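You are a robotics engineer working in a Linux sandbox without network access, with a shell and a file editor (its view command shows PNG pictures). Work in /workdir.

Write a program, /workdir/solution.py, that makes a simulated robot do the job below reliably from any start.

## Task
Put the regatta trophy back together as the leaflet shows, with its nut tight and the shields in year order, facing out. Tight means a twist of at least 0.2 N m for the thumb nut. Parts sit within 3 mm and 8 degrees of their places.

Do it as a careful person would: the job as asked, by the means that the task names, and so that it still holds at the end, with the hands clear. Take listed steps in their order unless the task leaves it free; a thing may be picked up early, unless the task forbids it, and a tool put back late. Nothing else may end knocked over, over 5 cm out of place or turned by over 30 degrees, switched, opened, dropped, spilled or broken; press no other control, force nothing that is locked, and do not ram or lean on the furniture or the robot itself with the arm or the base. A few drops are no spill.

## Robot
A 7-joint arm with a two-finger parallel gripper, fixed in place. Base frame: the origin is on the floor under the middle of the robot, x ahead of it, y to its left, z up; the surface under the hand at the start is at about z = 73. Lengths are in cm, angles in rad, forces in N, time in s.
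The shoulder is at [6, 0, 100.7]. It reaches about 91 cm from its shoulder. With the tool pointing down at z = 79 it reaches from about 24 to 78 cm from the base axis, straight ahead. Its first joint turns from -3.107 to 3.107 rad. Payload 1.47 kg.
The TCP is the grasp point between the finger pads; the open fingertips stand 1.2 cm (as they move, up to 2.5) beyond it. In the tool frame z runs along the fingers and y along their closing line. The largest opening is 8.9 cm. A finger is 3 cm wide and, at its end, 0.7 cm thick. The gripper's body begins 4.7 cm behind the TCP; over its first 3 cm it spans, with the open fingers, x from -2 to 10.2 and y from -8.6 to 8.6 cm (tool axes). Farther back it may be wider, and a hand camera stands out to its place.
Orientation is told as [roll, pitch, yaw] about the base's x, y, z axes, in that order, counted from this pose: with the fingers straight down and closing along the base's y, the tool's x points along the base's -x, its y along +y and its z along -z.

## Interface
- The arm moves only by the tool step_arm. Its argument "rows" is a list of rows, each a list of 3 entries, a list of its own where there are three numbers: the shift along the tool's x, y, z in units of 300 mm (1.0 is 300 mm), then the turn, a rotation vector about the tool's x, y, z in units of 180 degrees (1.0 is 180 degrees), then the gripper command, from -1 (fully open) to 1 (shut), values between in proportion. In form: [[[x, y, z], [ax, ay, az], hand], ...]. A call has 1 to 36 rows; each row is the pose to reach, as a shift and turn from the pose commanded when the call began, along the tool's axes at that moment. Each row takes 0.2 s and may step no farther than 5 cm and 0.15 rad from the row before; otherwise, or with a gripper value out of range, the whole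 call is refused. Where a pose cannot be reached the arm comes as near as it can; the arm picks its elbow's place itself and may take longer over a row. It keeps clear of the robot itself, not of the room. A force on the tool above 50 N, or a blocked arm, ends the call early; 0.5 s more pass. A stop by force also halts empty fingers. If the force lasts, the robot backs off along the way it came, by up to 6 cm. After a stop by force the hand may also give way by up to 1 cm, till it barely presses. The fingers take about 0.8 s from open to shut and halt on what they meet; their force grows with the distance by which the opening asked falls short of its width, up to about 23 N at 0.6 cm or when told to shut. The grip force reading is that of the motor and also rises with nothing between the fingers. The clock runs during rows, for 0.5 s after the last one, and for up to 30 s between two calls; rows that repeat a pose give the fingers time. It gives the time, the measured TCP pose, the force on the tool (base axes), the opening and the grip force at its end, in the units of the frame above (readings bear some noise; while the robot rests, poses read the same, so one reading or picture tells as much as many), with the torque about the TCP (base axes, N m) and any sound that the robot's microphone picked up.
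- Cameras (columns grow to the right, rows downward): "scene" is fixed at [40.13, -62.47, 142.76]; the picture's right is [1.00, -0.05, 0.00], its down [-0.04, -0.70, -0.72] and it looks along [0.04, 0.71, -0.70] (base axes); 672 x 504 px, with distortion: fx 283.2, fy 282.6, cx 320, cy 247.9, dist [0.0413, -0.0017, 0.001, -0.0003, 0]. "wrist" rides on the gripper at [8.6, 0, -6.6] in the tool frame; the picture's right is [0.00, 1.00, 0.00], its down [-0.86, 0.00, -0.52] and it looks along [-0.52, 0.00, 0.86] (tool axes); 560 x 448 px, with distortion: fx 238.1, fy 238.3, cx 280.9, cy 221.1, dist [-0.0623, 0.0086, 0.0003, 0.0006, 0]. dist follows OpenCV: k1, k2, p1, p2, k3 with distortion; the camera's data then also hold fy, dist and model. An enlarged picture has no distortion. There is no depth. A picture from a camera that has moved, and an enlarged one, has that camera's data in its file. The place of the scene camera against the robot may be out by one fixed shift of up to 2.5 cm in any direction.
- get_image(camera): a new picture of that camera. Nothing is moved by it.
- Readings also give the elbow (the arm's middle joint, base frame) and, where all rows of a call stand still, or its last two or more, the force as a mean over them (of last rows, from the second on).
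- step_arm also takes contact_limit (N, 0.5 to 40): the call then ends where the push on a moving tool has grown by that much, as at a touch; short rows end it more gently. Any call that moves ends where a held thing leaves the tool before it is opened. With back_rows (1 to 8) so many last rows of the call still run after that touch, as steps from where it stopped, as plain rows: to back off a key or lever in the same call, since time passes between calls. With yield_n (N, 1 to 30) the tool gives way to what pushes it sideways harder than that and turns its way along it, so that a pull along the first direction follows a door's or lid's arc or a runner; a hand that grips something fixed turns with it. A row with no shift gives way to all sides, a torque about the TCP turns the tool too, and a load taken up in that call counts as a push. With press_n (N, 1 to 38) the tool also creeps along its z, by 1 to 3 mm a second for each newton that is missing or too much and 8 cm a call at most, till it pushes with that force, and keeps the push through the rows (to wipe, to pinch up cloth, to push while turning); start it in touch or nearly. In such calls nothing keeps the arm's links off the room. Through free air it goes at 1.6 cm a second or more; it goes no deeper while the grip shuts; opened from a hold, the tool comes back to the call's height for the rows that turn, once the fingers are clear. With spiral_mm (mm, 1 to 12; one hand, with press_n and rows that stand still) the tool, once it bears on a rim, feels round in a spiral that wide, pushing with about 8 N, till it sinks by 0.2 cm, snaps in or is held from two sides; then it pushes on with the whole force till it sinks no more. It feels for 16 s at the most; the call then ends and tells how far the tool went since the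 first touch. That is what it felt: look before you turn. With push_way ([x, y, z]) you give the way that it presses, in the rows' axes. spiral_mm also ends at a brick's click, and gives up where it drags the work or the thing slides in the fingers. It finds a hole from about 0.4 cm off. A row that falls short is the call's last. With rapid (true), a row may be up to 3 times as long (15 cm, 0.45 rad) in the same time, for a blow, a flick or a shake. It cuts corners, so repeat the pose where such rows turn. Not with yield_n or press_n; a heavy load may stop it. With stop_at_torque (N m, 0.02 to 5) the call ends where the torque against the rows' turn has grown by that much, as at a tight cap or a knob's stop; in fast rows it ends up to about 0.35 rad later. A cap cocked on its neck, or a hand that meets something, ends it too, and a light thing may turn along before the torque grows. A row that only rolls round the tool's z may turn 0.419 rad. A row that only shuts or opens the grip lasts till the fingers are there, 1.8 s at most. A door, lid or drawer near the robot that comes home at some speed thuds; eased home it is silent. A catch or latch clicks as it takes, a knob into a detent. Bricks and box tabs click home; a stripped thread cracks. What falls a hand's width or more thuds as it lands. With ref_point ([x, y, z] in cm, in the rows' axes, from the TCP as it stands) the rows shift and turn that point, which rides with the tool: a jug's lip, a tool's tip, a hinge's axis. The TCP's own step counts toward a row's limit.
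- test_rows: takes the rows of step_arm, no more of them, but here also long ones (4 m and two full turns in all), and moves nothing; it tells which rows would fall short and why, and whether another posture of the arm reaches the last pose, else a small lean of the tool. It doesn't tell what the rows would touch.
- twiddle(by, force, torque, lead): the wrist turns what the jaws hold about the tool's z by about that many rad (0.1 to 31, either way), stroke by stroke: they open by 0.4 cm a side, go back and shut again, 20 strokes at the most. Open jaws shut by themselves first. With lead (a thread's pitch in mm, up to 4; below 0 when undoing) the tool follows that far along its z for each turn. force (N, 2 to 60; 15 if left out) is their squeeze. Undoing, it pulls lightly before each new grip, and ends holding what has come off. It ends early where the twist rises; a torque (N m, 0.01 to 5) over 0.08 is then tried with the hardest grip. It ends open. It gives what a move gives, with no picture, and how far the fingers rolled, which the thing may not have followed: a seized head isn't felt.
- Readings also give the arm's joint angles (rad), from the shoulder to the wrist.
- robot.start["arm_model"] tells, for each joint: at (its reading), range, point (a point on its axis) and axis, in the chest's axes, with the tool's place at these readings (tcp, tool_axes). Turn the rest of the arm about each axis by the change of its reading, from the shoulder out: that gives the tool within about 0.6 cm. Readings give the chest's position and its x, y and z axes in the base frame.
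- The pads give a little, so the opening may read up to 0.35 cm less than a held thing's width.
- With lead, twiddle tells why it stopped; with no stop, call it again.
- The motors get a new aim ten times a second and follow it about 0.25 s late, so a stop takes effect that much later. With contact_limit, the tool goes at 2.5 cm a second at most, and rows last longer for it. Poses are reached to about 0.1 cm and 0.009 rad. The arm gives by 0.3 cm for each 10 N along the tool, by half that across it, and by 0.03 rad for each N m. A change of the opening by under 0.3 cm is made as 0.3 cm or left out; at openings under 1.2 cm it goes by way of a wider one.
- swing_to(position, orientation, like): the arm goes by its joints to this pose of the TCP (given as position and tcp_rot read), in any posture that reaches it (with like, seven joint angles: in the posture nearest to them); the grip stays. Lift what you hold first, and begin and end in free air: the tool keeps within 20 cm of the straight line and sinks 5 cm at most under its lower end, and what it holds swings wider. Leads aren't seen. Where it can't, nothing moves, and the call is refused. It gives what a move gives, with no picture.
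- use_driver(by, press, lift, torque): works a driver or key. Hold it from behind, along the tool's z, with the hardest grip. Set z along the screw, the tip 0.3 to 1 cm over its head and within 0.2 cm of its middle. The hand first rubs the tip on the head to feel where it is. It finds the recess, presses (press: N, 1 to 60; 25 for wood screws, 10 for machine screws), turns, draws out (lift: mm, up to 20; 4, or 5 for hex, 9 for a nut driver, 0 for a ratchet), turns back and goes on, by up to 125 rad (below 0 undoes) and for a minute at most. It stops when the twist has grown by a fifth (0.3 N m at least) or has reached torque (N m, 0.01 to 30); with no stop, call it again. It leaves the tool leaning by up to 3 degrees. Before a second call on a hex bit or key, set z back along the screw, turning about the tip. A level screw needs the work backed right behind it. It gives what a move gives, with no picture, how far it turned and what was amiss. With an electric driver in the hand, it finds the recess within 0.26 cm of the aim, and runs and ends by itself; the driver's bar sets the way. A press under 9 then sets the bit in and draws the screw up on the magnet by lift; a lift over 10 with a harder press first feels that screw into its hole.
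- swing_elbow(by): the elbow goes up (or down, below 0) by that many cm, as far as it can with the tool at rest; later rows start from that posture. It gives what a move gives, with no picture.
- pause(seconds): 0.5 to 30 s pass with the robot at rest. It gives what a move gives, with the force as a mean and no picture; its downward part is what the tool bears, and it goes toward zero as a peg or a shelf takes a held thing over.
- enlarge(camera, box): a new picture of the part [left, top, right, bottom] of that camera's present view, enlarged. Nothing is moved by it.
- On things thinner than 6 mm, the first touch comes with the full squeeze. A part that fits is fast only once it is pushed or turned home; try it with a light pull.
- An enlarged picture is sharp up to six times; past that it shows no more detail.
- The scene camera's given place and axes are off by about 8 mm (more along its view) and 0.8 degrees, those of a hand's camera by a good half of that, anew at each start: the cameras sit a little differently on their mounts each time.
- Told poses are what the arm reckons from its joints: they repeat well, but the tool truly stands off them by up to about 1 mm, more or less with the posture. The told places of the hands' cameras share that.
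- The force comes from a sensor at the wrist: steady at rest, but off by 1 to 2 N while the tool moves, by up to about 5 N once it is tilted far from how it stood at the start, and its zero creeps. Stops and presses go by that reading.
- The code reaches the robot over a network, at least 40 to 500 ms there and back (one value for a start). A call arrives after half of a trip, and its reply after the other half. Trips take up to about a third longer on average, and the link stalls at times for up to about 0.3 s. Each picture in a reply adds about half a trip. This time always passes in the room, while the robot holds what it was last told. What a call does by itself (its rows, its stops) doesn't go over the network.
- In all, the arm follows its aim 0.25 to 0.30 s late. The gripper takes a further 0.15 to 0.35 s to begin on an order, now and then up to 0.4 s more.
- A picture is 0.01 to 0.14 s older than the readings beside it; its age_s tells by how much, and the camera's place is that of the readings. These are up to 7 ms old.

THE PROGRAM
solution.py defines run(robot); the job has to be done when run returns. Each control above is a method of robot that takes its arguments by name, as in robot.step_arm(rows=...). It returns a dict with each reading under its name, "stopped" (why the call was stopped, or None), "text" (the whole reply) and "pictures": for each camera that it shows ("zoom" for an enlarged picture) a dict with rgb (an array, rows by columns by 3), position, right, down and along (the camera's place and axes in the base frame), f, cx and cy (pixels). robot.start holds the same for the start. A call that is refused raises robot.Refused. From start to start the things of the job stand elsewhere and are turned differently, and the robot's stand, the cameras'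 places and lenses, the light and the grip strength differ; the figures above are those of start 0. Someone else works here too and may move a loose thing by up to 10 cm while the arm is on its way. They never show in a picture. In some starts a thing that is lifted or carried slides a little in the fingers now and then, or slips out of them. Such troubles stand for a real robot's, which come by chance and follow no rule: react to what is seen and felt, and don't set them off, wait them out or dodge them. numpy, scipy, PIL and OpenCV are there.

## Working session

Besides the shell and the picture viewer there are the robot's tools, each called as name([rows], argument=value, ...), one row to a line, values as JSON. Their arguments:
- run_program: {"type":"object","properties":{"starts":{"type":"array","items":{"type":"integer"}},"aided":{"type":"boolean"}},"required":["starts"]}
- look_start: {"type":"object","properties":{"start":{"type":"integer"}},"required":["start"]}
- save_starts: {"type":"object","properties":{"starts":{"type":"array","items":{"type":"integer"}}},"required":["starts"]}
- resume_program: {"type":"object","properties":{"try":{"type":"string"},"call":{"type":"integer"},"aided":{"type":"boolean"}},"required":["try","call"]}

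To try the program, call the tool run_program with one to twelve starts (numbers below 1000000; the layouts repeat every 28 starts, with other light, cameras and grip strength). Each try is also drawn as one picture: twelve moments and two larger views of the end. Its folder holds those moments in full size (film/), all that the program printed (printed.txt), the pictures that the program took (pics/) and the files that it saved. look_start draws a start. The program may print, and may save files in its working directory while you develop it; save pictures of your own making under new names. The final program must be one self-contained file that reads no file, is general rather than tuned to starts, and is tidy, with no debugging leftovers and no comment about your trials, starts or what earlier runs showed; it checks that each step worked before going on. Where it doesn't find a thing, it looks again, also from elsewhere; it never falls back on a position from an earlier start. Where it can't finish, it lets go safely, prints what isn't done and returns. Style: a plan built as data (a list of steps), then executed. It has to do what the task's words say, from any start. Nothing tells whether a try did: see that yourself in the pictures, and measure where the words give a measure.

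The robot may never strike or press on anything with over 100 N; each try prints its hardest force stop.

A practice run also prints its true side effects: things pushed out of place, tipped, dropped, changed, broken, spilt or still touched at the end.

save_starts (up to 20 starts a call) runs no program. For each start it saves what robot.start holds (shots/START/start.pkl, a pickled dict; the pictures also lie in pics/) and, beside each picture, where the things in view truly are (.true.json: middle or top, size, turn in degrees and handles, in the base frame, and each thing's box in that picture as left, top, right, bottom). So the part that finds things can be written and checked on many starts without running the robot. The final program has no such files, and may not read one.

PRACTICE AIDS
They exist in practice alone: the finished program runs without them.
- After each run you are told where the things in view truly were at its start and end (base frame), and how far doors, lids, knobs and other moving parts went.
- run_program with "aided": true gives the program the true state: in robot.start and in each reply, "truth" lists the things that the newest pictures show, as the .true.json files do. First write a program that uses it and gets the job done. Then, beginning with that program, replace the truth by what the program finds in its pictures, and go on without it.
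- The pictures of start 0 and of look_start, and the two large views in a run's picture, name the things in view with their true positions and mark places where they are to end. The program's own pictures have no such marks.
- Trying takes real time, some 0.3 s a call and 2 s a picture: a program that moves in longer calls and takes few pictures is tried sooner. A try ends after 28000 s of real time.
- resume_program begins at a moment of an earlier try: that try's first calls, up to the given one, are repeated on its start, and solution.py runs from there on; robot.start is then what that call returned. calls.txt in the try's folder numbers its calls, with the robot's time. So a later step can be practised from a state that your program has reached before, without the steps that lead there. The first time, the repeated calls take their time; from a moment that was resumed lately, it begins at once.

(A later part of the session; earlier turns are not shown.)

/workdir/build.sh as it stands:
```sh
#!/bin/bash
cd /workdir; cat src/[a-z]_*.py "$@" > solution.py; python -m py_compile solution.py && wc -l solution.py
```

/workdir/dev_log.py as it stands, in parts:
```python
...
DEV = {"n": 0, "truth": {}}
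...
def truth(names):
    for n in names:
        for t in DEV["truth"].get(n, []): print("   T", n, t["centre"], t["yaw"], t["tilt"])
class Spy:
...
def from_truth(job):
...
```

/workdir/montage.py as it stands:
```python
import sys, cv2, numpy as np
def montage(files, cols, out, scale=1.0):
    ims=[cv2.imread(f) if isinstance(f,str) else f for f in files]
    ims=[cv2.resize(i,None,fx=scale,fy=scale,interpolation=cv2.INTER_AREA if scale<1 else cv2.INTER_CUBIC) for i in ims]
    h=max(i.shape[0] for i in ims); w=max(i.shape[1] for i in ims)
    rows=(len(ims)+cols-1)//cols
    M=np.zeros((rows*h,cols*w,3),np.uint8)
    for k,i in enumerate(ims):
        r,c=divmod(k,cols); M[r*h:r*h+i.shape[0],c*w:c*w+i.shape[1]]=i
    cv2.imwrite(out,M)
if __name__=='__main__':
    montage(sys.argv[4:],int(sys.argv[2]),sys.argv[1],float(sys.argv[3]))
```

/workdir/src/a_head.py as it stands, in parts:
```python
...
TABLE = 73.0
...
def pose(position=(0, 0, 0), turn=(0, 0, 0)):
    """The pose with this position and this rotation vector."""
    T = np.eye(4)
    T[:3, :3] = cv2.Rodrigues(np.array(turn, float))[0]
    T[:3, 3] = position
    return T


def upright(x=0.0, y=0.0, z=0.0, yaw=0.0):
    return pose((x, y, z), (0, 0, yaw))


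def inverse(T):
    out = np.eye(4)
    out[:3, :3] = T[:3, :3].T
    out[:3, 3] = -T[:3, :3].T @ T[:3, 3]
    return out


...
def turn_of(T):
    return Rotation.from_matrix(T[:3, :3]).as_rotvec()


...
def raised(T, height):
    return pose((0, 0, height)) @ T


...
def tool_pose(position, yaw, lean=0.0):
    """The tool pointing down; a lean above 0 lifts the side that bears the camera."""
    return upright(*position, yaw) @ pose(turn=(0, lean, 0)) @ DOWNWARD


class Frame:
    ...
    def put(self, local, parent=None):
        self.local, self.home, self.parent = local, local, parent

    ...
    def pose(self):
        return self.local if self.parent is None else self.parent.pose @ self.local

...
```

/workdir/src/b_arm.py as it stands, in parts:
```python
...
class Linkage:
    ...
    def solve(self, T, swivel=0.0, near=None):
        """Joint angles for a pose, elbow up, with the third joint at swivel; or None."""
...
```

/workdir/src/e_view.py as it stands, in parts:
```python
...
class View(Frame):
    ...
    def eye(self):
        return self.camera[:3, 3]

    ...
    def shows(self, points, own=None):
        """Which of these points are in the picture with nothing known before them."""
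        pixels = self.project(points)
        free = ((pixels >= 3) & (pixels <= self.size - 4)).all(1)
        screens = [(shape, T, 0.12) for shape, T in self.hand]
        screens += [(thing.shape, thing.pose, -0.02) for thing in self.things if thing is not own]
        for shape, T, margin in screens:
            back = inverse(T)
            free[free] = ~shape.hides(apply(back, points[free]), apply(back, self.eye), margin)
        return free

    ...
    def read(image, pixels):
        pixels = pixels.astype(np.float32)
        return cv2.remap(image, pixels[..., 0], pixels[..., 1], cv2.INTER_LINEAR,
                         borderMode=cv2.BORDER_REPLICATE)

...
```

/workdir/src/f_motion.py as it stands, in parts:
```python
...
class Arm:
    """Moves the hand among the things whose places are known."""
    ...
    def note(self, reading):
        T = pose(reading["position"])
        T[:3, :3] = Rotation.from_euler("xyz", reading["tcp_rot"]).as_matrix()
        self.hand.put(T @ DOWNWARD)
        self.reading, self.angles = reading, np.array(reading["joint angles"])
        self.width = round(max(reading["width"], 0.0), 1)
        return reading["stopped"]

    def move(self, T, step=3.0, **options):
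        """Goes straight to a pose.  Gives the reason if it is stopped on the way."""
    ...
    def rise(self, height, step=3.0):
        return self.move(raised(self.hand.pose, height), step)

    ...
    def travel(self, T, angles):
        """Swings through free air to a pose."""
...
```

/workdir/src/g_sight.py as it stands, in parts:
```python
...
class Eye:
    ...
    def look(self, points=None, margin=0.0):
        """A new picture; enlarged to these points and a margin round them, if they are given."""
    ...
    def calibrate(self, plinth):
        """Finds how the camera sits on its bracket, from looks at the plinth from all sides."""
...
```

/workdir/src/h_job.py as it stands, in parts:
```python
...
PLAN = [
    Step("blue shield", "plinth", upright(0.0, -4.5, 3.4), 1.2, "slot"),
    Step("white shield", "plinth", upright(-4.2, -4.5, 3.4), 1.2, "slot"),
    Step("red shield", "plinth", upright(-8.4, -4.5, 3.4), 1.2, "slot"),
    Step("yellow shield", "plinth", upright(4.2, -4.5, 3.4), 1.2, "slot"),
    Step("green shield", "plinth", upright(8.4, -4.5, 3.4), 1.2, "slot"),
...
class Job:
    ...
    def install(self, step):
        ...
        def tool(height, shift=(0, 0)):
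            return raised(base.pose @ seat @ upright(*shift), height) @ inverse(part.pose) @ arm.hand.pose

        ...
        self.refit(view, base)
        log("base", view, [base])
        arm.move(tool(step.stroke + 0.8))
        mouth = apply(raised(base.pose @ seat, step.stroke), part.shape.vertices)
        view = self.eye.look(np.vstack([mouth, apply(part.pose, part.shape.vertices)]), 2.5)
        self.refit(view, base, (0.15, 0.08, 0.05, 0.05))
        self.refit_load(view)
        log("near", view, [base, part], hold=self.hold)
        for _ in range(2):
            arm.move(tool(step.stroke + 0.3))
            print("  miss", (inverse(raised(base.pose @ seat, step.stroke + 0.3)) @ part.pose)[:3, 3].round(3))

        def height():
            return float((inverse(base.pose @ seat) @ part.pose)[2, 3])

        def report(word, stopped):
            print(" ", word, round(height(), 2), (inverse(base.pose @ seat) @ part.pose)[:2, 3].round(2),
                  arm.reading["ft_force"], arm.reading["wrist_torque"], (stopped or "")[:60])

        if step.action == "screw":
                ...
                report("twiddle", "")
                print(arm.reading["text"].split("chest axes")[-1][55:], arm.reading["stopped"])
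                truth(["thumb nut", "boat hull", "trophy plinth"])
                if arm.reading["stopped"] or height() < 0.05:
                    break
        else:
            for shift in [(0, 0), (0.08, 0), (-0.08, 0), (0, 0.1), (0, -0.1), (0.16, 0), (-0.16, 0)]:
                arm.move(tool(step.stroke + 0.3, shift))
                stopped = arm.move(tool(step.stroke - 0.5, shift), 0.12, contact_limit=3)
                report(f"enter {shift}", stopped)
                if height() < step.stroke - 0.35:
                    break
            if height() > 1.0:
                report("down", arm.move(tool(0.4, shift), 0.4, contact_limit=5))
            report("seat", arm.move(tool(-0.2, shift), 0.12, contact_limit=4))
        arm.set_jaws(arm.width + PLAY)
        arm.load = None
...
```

View /workdir/tmp/m.png

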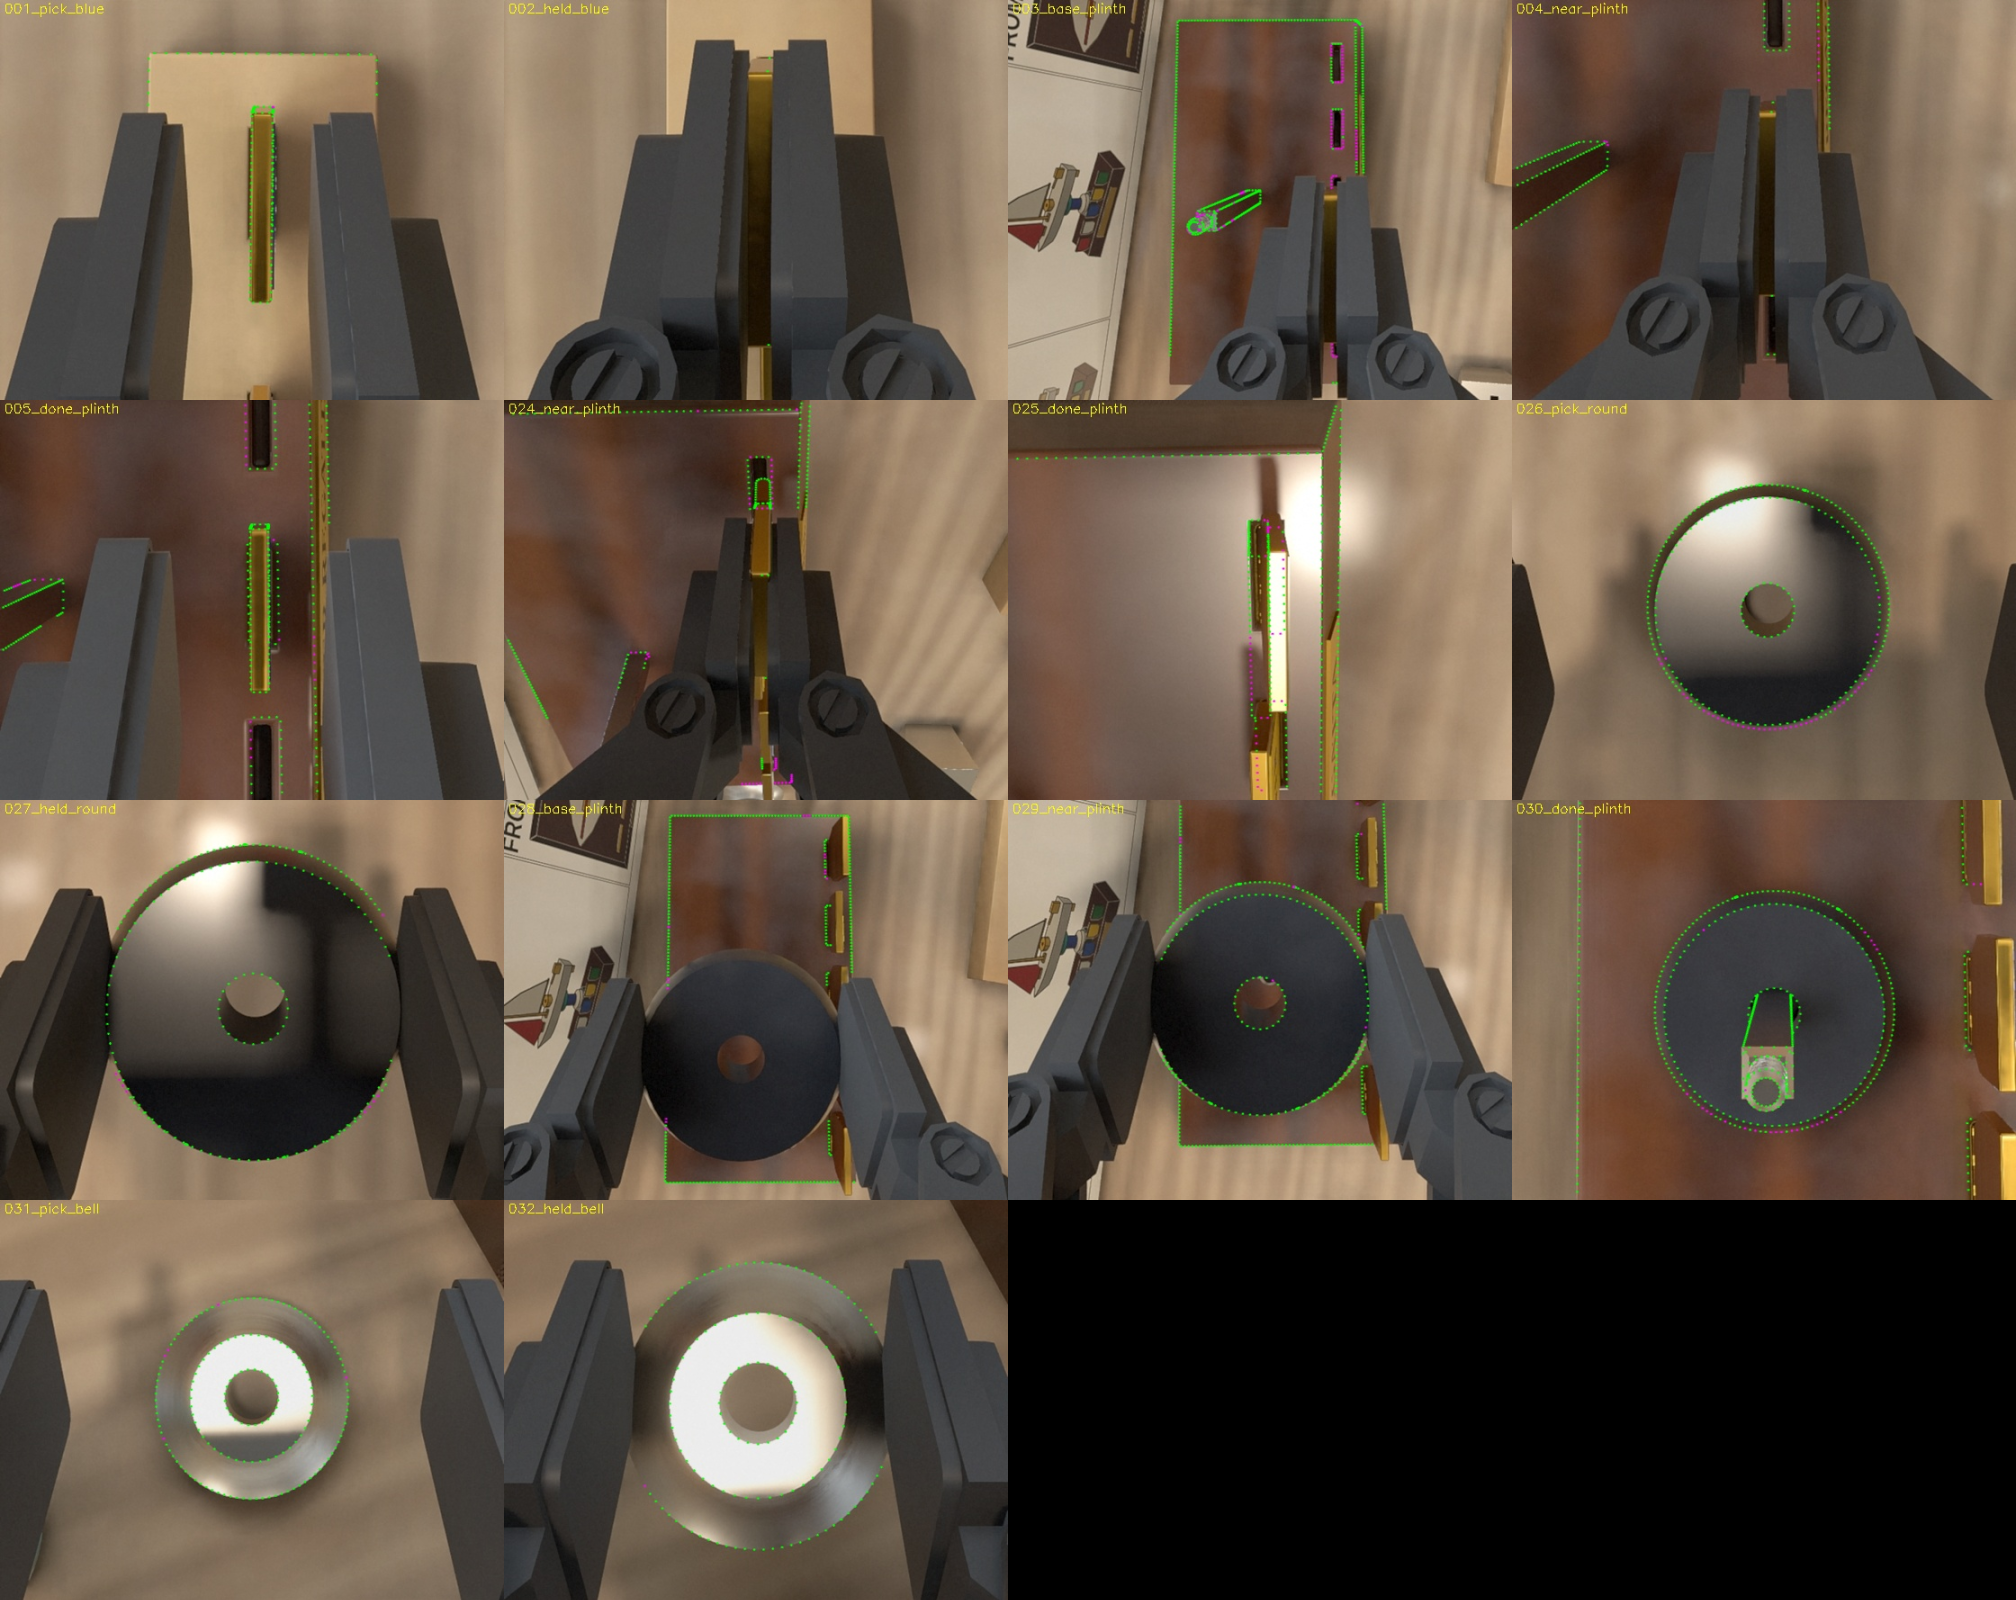

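```bash
cd /workdir; cat > dev_x.py <<'E'
def run(robot):
    arm = Arm(robot); arm.rise(4)
    T = tool_pose((45, 5, 95), 1.0); arm.travel(T, arm.linkage.solve(T))
    C = T.copy()
    def rep(w):
        D = inverse(C) @ arm.hand.pose
        print(w, D[:3, 3].round(3), (turn_of(D) * 1000).round(0), np.array(arm.reading["ft_force"]), arm.reading["clock"])
    rep("swing")
    def go(d, n=1, hold=1, **kw):
        nonlocal C
        rows = [[list(np.array(d) / 30 * min(1, k / n)), [0, 0, 0], -1] for k in range(1, n + hold + 1)]
        arm.note(robot.step_arm(rows=rows, **kw)); C = C @ pose(d); rep(f"{d} {n} {hold}")
    go((0, 0, 0)); arm.note(robot.pause(seconds=1)); rep("pause")
    for d in [(0.05, 0, 0)] * 4 + [(-0.05, 0, 0)] * 4 + [(0, 0.05, 0)] * 4 + [(0, -0.05, 0)] * 4: go(d)
    for k in range(4): go((0, 0, 0.3), 3)
    arm.note(robot.pause(seconds=1)); rep("pause")
    for k in range(2):
        go((0, 0, -1), 1); arm.note(robot.pause(seconds=1)); rep("pause"); go((0, 0, 1), 8, contact_limit=3); arm.note(robot.pause(seconds=1)); rep("pause")
    go((0, 0, 10), 4);  arm.note(robot.pause(seconds=0.5)); rep("pause"); arm.note(robot.pause(seconds=2)); rep("pause")
E
./build.sh dev_log.py dev_x.py
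```

```text
962 solution.py
```

run_program(starts=[0], aided=true)

```text
start 0: the program ran to its end; ended at 59 s after 37 calls; force stops 0; side effects: none; picture: runs/011_start0/film.png
truly, at the start (base frame, cm): trophy plinth middle [42.7, 42.8, 80.2], turned -39.0 degrees; round tier middle [7.6, 68.8, 73.9], turned -159.0 degrees; bell foot middle [26.3, 52.3, 73.8], turned 2.0 degrees; column middle [27.1, 69.0, 74.3], turned 176.0 degrees; sea disc middle [20.4, 57.8, 73.6], turned 65.0 degrees; boat hull middle [17.5, 46.0, 74.3], turned -44.0 degrees; mainsail middle [60.6, 30.3, 83.0], turned -51.0 degrees; jib sail middle [67.5, 21.6, 81.3], turned -51.0 degrees; rudder middle [58.6, 23.1, 76.2], turned -51.0 degrees; year shield middle [45.1, 14.7, 76.0], turned -48.0 degrees; year shield middle [33.9, 27.2, 76.0], turned -48.0 degrees; year shield middle [48.8, 10.5, 76.0], turned -48.0 degrees; year shield middle [41.3, 18.9, 76.0], turned -48.0 degrees; year shield middle [37.6, 23.1, 76.0], turned -48.0 degrees; thumb nut middle [28.0, 31.0, 73.7], turned 101.0 degrees; shield strip middle [41.3, 18.9, 74.0], turned -48.0 degrees
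truly, at the end (base frame, cm): trophy plinth middle [42.7, 42.8, 80.2], turned -39.0 degrees; round tier middle [7.6, 68.8, 73.9], turned -159.0 degrees; bell foot middle [26.3, 52.3, 73.8], turned 2.0 degrees; column middle [27.1, 69.0, 74.3], turned 176.0 degrees; sea disc middle [20.4, 57.8, 73.6], turned 65.0 degrees; boat hull middle [17.5, 46.0, 74.3], turned -44.0 degrees; mainsail middle [60.6, 30.3, 83.0], turned -51.0 degrees; jib sail middle [67.5, 21.6, 81.3], turned -51.0 degrees; rudder middle [58.6, 23.1, 76.2], turned -51.0 degrees; year shield middle [45.1, 14.7, 76.0], turned -48.0 degrees; year shield middle [33.9, 27.2, 76.0], turned -48.0 degrees; year shield middle [48.8, 10.5, 76.0], turned -48.0 degrees; year shield middle [37.6, 23.1, 76.0], turned -48.0 degrees; thumb nut middle [28.0, 31.0, 73.7], turned 101.0 degrees; shield strip middle [41.3, 18.9, 74.0], turned -48.0 degrees; sail block middle [60.8, 25.2, 75.2], turned -51.0 degrees
   ] [-0. -4. -2.] [-0.1 -0.2  0.1] 8.1
(0, 0, 0) 1 1 [0.047 0.017 0.01 ] [-0. -2. -3.] [ 0.1 -0.1  0.2] 9.3
pause [0.047 0.017 0.01 ] [-0. -2. -3.] [ 0.1 -0.1  0. ] 11.1
(0.05, 0, 0) 1 1 [-0.003  0.017  0.01 ] [-0. -2. -3.] [ 0.  -0.1 -0.1] 12.3
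(0.05, 0, 0) 1 1 [-0.053  0.017  0.01 ] [-0. -2. -3.] [0.  0.  0.1] 13.5
(0.05, 0, 0) 1 1 [ 0.009 -0.031  0.02 ] [-0. -2. -3.] [ 0.  -0.2 -0.2] 14.7
(0.05, 0, 0) 1 1 [ 0.013  0.054 -0.01 ] [-0. -2. -3.] [-0.1 -0.1 -0.1] 15.9
(-0.05, 0, 0) 1 1 [ 0.057  0.045 -0.01 ] [-0. -2. -3.] [ 0.   0.  -0.1] 17.1
(-0.05, 0, 0) 1 1 [-0.036  0.007  0.   ] [-0. -2. -3.] [ 0.2 -0.2  0.1] 18.3
(-0.05, 0, 0) 1 1 [0.028 0.01  0.   ] [-0. -2. -3.] [-0.1 -0.2  0. ] 19.5
(-0.05, 0, 0) 1 1 [0.078 0.01  0.   ] [-0. -2. -3.] [ 0.  -0.2 -0.1] 20.8
(0, 0.05, 0) 1 1 [-0.026  0.002 -0.03 ] [-0. -2. -3.] [-0.1 -0.2  0.1] 22.0
(0, 0.05, 0) 1 1 [-0.017 -0.053 -0.03 ] [-0. -2. -3.] [-0.1 -0.3  0.3] 23.2
(0, 0.05, 0) 1 1 [ 0.034 -0.005 -0.02 ] [-0. -2. -3.] [ 0.3 -0.4  0.2] 24.4
(0, 0.05, 0) 1 1 [ 0.028 -0.064 -0.02 ] [-0. -2. -3.] [ 0.2 -0.1  0. ] 25.6
(0, -0.05, 0) 1 1 [ 0.028 -0.014 -0.02 ] [-0. -2. -3.] [ 0.  -0.2 -0.1] 26.8
(0, -0.05, 0) 1 1 [ 0.028  0.036 -0.02 ] [-0. -2. -3.] [ 0.1 -0.4  0.1] 28.0
(0, -0.05, 0) 1 1 [-0.037 -0.015  0.02 ] [-0. -2. -3.] [-0.1 -0.4  0.1] 29.2
(0, -0.05, 0) 1 1 [-0.031  0.044  0.02 ] [-0. -2. -3.] [ 0.  -0.3 -0.1] 30.4
(0, 0, 0.3) 3 1 [-0.014  0.033  0.06 ] [-0. -2. -3.] [ 0.2 -0.4  0.2] 32.0
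(0, 0, 0.3) 3 1 [-0.05   0.032  0.07 ] [-0. -2. -3.] [ 0.1 -0.2  0.2] 33.6
(0, 0, 0.3) 3 1 [-0.053  0.01  -0.04 ] [-0. -2. -3.] [-0.2 -0.3  0.3] 35.2
(0, 0, 0.3) 3 1 [-0.001  0.036 -0.05 ] [-0. -2. -3.] [ 0.3 -0.1  0.2] 36.8
pause [-0.001  0.036 -0.05 ] [-0. -2. -3.] [ 0.  -0.1  0.1] 38.6
(0, 0, -1) 1 1 [ 0.002  0.058 -0.03 ] [-0. -2. -3.] [-0.2 -0.4  0.2] 39.8
pause [-0.004  0.05  -0.03 ] [-0. -2. -3.] [-0.2 -0.3  0.2] 41.5
(0, 0, 1) 8 1 [-0.047 -0.017  0.   ] [-0. -2. -3.] [ 0.1 -0.2  0.2] 44.2
pause [-0.047 -0.017 -0.01 ] [-0. -2. -3.] [ 0.3 -0.2  0.2] 45.9
(0, 0, -1) 1 1 [0.013 0.039 0.01 ] [-0. -2. -3.] [ 0.  -0.1  0.2] 47.1
pause [0.013 0.039 0.02 ] [-0. -2. -3.] [-0.1 -0.2  0.1] 48.9
(0, 0, 1) 8 1 [-0.022 -0.034 -0.02 ] [-0. -2. -3.] [0.  0.1 0.1] 51.5
pause [-0.022 -0.034 -0.03 ] [-0. -2. -3.] [ 0.2 -0.1  0.1] 53.3
(0, 0, 10) 4 1 [-0.001  0.036  0.03 ] [-0. -2. -3.] [ 0.  -0.1  0.4] 55.1
pause [-0.011  0.019 -0.01 ] [-0. -2. -3.] [ 0.1 -0.1  0.3] 56.4
pause [-0.006  0.028  0.   ] [-0. -2. -3.] [ 0.1 -0.1  0.2] 59.1
```

```bash
cd /workdir; python - <<'E'
s=open('src/h_job.py').read()
s=s.replace('''        for _ in range(2):
            arm.move(tool(step.stroke + 0.3))
            print("  miss", (inverse(raised(base.pose @ seat, step.stroke + 0.3)) @ part.pose)[:3, 3].round(3))
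''','''        arm.move(tool(step.stroke + 0.3))
''').replace("0.12, contact_limit=3)","0.12, contact_limit=7)")
open('src/h_job.py','w').write(s)
s=open('src/e_view.py').read()
s=s.replace("(shape, T, 0.12) for shape, T in self.hand]","(shape, T, -0.03 if own in self.held else 0.12) for shape, T in self.hand]") if 0 else s
open('src/e_view.py','w').write(s)
E
cat > dev_run.py <<'E'
FIRST = 5
def run(robot):
    robot = Spy(robot); job = DEV["job"] = Job(robot); arm = job.arm
    arm.rise(max(0, 106 - arm.hand.pose[2, 3]))
    need = ["trophy plinth", "boat hull", "round tier", "bell foot", "column", "sea disc", "thumb nut", "shield strip", "sail block"]
    for az in (0.9, 0.2, -0.4, 1.5):
        if all(n in DEV["truth"] for n in need) and any("leaf" in n for n in DEV["truth"]): break
        T = tool_pose((6 + 48 * np.cos(az), 48 * np.sin(az), 112), az + 1.57); arm.travel(T, arm.linkage.solve(T)); job.eye.look()
    from_truth(job)
    job.eye.calibrate(job.things["plinth"])
    print("mount", job.eye.mount.local[:3, 3], turn_of(job.eye.mount.local))
    for step in PLAN[FIRST:]:
        for attempt in range(3):
            print(step.part, "call", DEV["calls"], "t", arm.reading["clock"])
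            try: job.install(step); break
            except Trouble as e:
                print("TROUBLE", e, arm.hand.pose[:3, 3], "call", DEV["calls"]); job.eye.look(); robot.get_image(camera="scene")
                n = [n for n in DEV["truth"] if step.part.split()[-1] in n][0]; truth([n]); t = DEV["truth"][n][0]
                part = job.things[step.part]; arm.load = None
                if not part.kind.round or t["tilt"] > 3 or t["foot_top_z"][0] > 73.1: return
                part.put(upright(*t["centre"][:2], TABLE)); arm.rise(3)
    arm.rise(5)
E
./build.sh dev_log.py dev_run.py
```

```text
963 solution.py
```

run_program(starts=[0,23], aided=true)

```text
start 0: the program ran to its end; ended at 466 s after 219 calls; force stops 0; side effects: none; picture: runs/012_start0/film.png
truly, at the start (base frame, cm): trophy plinth middle [42.7, 42.8, 80.2], turned -39.0 degrees; round tier middle [7.6, 68.8, 73.9], turned -159.0 degrees; bell foot middle [26.3, 52.3, 73.8], turned 2.0 degrees; column middle [27.1, 69.0, 74.3], turned 176.0 degrees; sea disc middle [20.4, 57.8, 73.6], turned 65.0 degrees; boat hull middle [17.5, 46.0, 74.3], turned -44.0 degrees; mainsail middle [60.6, 30.3, 83.0], turned -51.0 degrees; jib sail middle [67.5, 21.6, 81.3], turned -51.0 degrees; rudder middle [58.6, 23.1, 76.2], turned -51.0 degrees; year shield middle [45.1, 14.7, 76.0], turned -48.0 degrees; year shield middle [33.9, 27.2, 76.0], turned -48.0 degrees; year shield middle [48.8, 10.5, 76.0], turned -48.0 degrees; year shield middle [41.3, 18.9, 76.0], turned -48.0 degrees; year shield middle [37.6, 23.1, 76.0], turned -48.0 degrees; thumb nut middle [28.0, 31.0, 73.7], turned 101.0 degrees; shield strip middle [41.3, 18.9, 74.0], turned -48.0 degrees
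truly, at the end (base frame, cm): trophy plinth middle [42.7, 42.8, 80.2], turned -39.0 degrees; round tier middle [43.1, 43.4, 77.3], turned 72.0 degrees; bell foot middle [43.1, 43.4, 79.0], turned -85.0 degrees; column middle [43.1, 43.3, 81.1], turned 162.0 degrees; sea disc middle [43.2, 43.3, 83.0], turned 52.0 degrees; boat hull middle [42.5, 43.8, 84.9], turned -39.0 degrees; mainsail middle [60.6, 30.3, 83.0], turned -51.0 degrees; jib sail middle [67.5, 21.6, 81.3], turned -51.0 degrees; rudder middle [48.1, 39.4, 84.9], turned -39.0 degrees; year shield middle [45.1, 14.7, 76.0], turned -48.0 degrees; year shield middle [33.9, 27.2, 76.0], turned -48.0 degrees; year shield middle [48.8, 10.5, 76.0], turned -48.0 degrees; year shield middle [41.3, 18.9, 76.0], turned -48.0 degrees; year shield middle [37.6, 23.1, 76.0], turned -48.0 degrees; thumb nut middle [43.2, 43.4, 86.9], turned -73.0 degrees; leaflet middle [56.8, 55.4, 86.3], turned -45.0 degrees
0.2, -0.1, -0.4] [0.04, -0.03, 0.01] 
  down 0.36 [-0.05 -0.02] [-0.3, 0.1, -0.3] [0.02, -0.04, -0.01] 
  seat 0.08 [-0.03  0.01] [-0.8, -0.2, 3.3] [0.02, -0.01, -0.01] 
  020_done_plinth [0.81, 0.92] [ 0.05 -0.01  0.03] [-0.1 -0.5  0. ] 
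hull call 136 t 221.9
  021_pick_hull [0.89]  {'cost': np.float64(0.0)}
  width 5.56 22.7 [-0.6, -0.4, 0.1]
  022_held_hull [0.84] [ 0.03  0.07 -0.03] [-0.  -0.2  0. ] 
  023_base_plinth [0.72]  
  024_near_plinth [0.74, 0.62] [0.04 0.09 0.05] [-0.6 -1.3 -0.2] 
  enter (0, 0) 3.31 [-0.03 -0.02] [-0.4, -0.1, -3.4] [0.04, -0.04, 0.0] 
  down 2.8 [-0.01  0.02] [-0.5, -0.4, -3.4] [0.06, -0.05, 0.0] stopped in row 4: the force on the tool changed by as much a
  seat 2.59 [ 0.  -0.1] [-0.6, -0.8, -3.7] [0.04, -0.02, -0.01] stopped in row 4: the force on the tool changed by as much a
  025_done_plinth [0.81, 0.91] [-0.06 -0.02  0.01] [ 0.1 -0.1  0.3] 
thumb nut call 163 t 259.9
  026_pick_thumb [0.94]  {'cost': np.float64(0.0)}
  width 2.48 23.2 [-0.8, 0.0, 0.0]
  027_held_thumb [0.99] [ 0.04 -0.03 -0.02] [ 0.1 -0.2  0. ] 
  028_base_plinth [0.74]  
  029_near_plinth [0.86, 0.98] [ 0.03  0.   -0.03] [ 0.  -0.1  0. ] 
  touch 0.7 [-0.07  0.03] [0.6, 0.9, 0.1] [0.01, -0.09, 0.01] stopped in row 11: the force on the tool changed by as much 
  twiddle 0.31 [-0.06  0.02] [-0.5, -0.3, -0.2] [0.07, -0.07, -0.01] 
ingers rolled: 19.024
strokes: 7 None
   T thumb nut [43.2, 43.4, 87.2] 107.0 0
   T boat hull [42.5, 43.9, 84.9] -39.0 0
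   T trophy plinth [42.7, 42.8, 80.2] -39.0 0
  twiddle 0.02 [0.03 0.  ] [-0.4, -0.5, -0.2] [0.09, -0.08, 0.0] 
ingers rolled: 15.708
strokes: 6 None
   T thumb nut [43.2, 43.4, 86.9] -73.0 0
   T boat hull [42.5, 43.9, 84.9] -39.0 0
   T trophy plinth [42.7, 42.8, 80.2] -39.0 0
  030_done_plinth [0.0, 0.92] [-0.05  0.03  0.03] [-0.2  0.2  0.2] 
rudder call 190 t 422.6
  031_pick_rudder [0.82, 0.96]  {'cost': np.float64(0.0)}
  width 1.01 23.1 [-0.4, -0.9, 0.1]
  032_held_rudder [0.88] [-0.03 -0.07  0.02] [ 0.1 -1.  -0.4] 
  033_base_hull [0.95]  
  034_near_hull [0.81, 0.84] [-0.06 -0.06 -0.  ] [ 0.4  0.3 -0.1] 
  enter (0, 0) 3.4 [-0.01 -0.04] [0.0, -0.5, -0.7] [0.09, 0.0, 0.0] 
  down 0.46 [-0.02  0.04] [-0.4, -0.7, -0.5] [0.13, -0.05, 0.0] 
  seat -0.14 [ 0.02 -0.03] [0.1, -0.6, 1.1] [0.1, -0.07, -0.01] 
  035_done_hull [0.88, 0.78] [ 0.02 -0.   -0.  ] [-0.  -0.1  0.8] 
mainsail call 217 t 464.8
TROUBLE no grip on the mainsail serves [49.08 38.66 94.8 ] call 217
   T mainsail [60.6, 30.3, 83.0] -51.0 2

start 23: the program crashed; ended at 16 s after 13 calls; force stops 0; side effects: none; picture: runs/012_start23/film.png
truly, at the start (base frame, cm): trophy plinth middle [52.6, 12.4, 80.2], turned 3.0 degrees; round tier middle [49.0, 25.0, 73.9], turned -9.0 degrees; bell foot middle [57.7, 44.2, 73.8], turned -147.0 degrees; column middle [32.0, 44.0, 74.3], turned -15.0 degrees; sea disc middle [46.0, 36.4, 73.6], turned -103.0 degrees; boat hull middle [34.2, 19.9, 74.3], turned -83.0 degrees; mainsail middle [53.3, -14.9, 83.0], turned -102.0 degrees; jib sail middle [51.0, -25.8, 81.3], turned -102.0 degrees; rudder middle [46.5, -18.0, 76.2], turned -102.0 degrees; year shield middle [35.1, -20.2, 76.0], turned -90.0 degrees; year shield middle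 [35.1, -3.4, 76.0], turned -90.0 degrees; year shield middle [35.1, -25.8, 76.0], turned -90.0 degrees; year shield middle [35.1, -14.6, 76.0], turned -90.0 degrees; year shield middle [35.1, -9.0, 76.0], turned -90.0 degrees; thumb nut middle [56.6, 28.1, 73.7], turned 156.0 degrees; sail block middle [49.5, -18.4, 75.2], turned -102.0 degrees
truly, at the end (base frame, cm): trophy plinth middle [52.6, 12.4, 80.2], turned 3.0 degrees; round tier middle [49.0, 25.0, 73.9], turned -9.0 degrees; bell foot middle [57.7, 44.2, 73.8], turned -147.0 degrees; column middle [32.0, 44.0, 74.3], turned -15.0 degrees; sea disc middle [46.0, 36.4, 73.6], turned -103.0 degrees; boat hull middle [34.2, 19.9, 74.3], turned -83.0 degrees; mainsail middle [53.3, -14.9, 83.0], turned -102.0 degrees; thumb nut middle [56.6, 28.1, 73.7], turned 156.0 degrees
Traceback (most recent call last):
  File "solution.py", line 950, in run
    from_truth(job)
    ~~~~~~~~~~^^^^^
  File "solution.py", line 936, in from_truth
    th["strip"].put(T("shield strip")); th["block"].put(T("sail block"))
                    ~^^^^^^^^^^^^^^^^
  File "solution.py", line 932, in T
    t = DEV["truth"][n][i]; return upright(t["centre"][0], t["centre"][1], TABLE, np.radians(t["yaw"]))
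        ~~~~~~~~~~~~^^^
KeyError: 'shield strip'
```

```bash
cd /workdir; head -52 runs/012_start0/printed.txt; python montage.py tmp/m.png 4 0.9 runs/012_start0/02[1-9]*.jpg runs/012_start0/03[0-5]*.jpg
```

```text
mount [0.241 0.124 0.712] [0.001 0.002 0.005]
round tier call 27 t 42.3
  001_pick_round [0.88]  {'cost': np.float64(0.79)}
  width 5.35 23.1 [-0.4, 0.0, 0.2]
  002_held_round [0.79] [-0.06  0.08 -0.  ] [-0.2  2.2 -0. ] 
  003_base_plinth [0.73]  
  004_near_plinth [0.74, 0.86] [ 0.13 -0.05  0.02] [-0.1  0.5 -0.5] 
  enter (0, 0) 10.67 [-0.05 -0.01] [0.1, -0.5, -0.6] [0.04, 0.02, 0.06] 
  down 0.42 [-0.03  0.05] [2.4, -1.0, 0.2] [0.06, -0.08, 0.1] 
  seat 0.23 [-0.02  0.05] [0.8, -1.1, 0.7] [0.04, -0.07, 0.08] stopped in row 5: the force on the tool changed by as much a
  005_done_plinth [0.83, 0.8] [ 0.06 -0.05  0.02] [ 0.1 -0.3  0.3] 
bell foot call 55 t 91.5
  006_pick_bell [0.91]  {'cost': np.float64(0.79)}
  width 4.23 22.8 [0.0, -0.4, -0.1]
  007_held_bell [0.92] [ 0.06 -0.06 -0.03] [0.3 0.  0.2] 
  008_base_plinth [0.76]  
  009_near_plinth [0.69, 0.95] [-0.06 -0.08 -0.1 ] [0.4 0.1 0.4] 
  enter (0, 0) 8.79 [-0.04 -0.01] [0.1, -0.6, -1.0] [0.05, -0.01, 0.05] 
  down 0.43 [-0.    0.02] [0.0, -0.6, -0.9] [0.05, -0.01, 0.07] 
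  seat 0.2 [ 0.01 -0.01] [0.3, -0.5, 0.2] [0.07, -0.04, 0.07] stopped in row 6: the force on the tool changed by as much a
  010_done_plinth [0.84, 0.94] [0.02 0.03 0.04] [-0.  -0.2  0.1] 
column call 82 t 135.6
  011_pick_column [0.9]  {'cost': np.float64(0.26)}
  width 2.42 23.3 [0.1, -0.4, 0.4]
  012_held_column [0.4] [0.1  0.01 0.03] [-1.5  0.9 -0.8] 
  013_base_plinth [0.69]  
  014_near_plinth [0.64, 0.91] [ 0.02 -0.03  0.5 ] [-0.8 -1.9 -0.6] 
  enter (0, 0) 7.21 [-0.01  0.08] [0.1, -0.4, -0.4] [0.06, 0.0, 0.01] 
  down 0.45 [-0.03  0.01] [2.3, 1.0, 0.3] [0.07, -0.08, -0.01] 
  seat 0.26 [-0.04  0.02] [1.0, 0.0, 0.8] [0.08, -0.03, 0.0] stopped in row 5: the force on the tool changed by as much a
  015_done_plinth [0.88, 0.92] [-0.02 -0.11  0.01] [-2.2  2.2 -0.1] 
sea disc call 109 t 180.1
  016_pick_sea [0.95]  {'cost': np.float64(0.0)}
  width 5.0 22.7 [-0.1, -0.1, 0.5]
  017_held_sea [0.97] [ 0.08  0.02 -0.07] [-0.3  0.   0. ] 
  018_base_plinth [0.74]  
  019_near_plinth [0.7, 0.93] [ 0.07 -0.02 -0.03] [-0.4 -0.1  0. ] 
  enter (0, 0) 4.62 [0.02 0.06] [-0.2, -0.1, -0.4] [0.04, -0.03, 0.01] 
  down 0.36 [-0.05 -0.02] [-0.3, 0.1, -0.3] [0.02, -0.04, -0.01] 
  seat 0.08 [-0.03  0.01] [-0.8, -0.2, 3.3] [0.02, -0.01, -0.01] 
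  020_done_plinth [0.81, 0.92] [ 0.05 -0.01  0.03] [-0.1 -0.5  0. ] 
hull call 136 t 221.9
  021_pick_hull [0.89]  {'cost': np.float64(0.0)}
  width 5.56 22.7 [-0.6, -0.4, 0.1]
  022_held_hull [0.84] [ 0.03  0.07 -0.03] [-0.  -0.2  0. ] 
  023_base_plinth [0.72]  
  024_near_plinth [0.74, 0.62] [0.04 0.09 0.05] [-0.6 -1.3 -0.2] 
  enter (0, 0) 3.31 [-0.03 -0.02] [-0.4, -0.1, -3.4] [0.04, -0.04, 0.0] 
  down 2.8 [-0.01  0.02] [-0.5, -0.4, -3.4] [0.06, -0.05, 0.0] stopped in row 4: the force on the tool changed by as much a
  seat 2.59 [ 0.  -0.1] [-0.6, -0.8, -3.7] [0.04, -0.02, -0.01] stopped in row 4: the force on the tool changed by as much a
  025_done_plinth [0.81, 0.91] [-0.06 -0.02  0.01] [ 0.1 -0.1  0.3] 
thumb nut call 163 t 259.9
```

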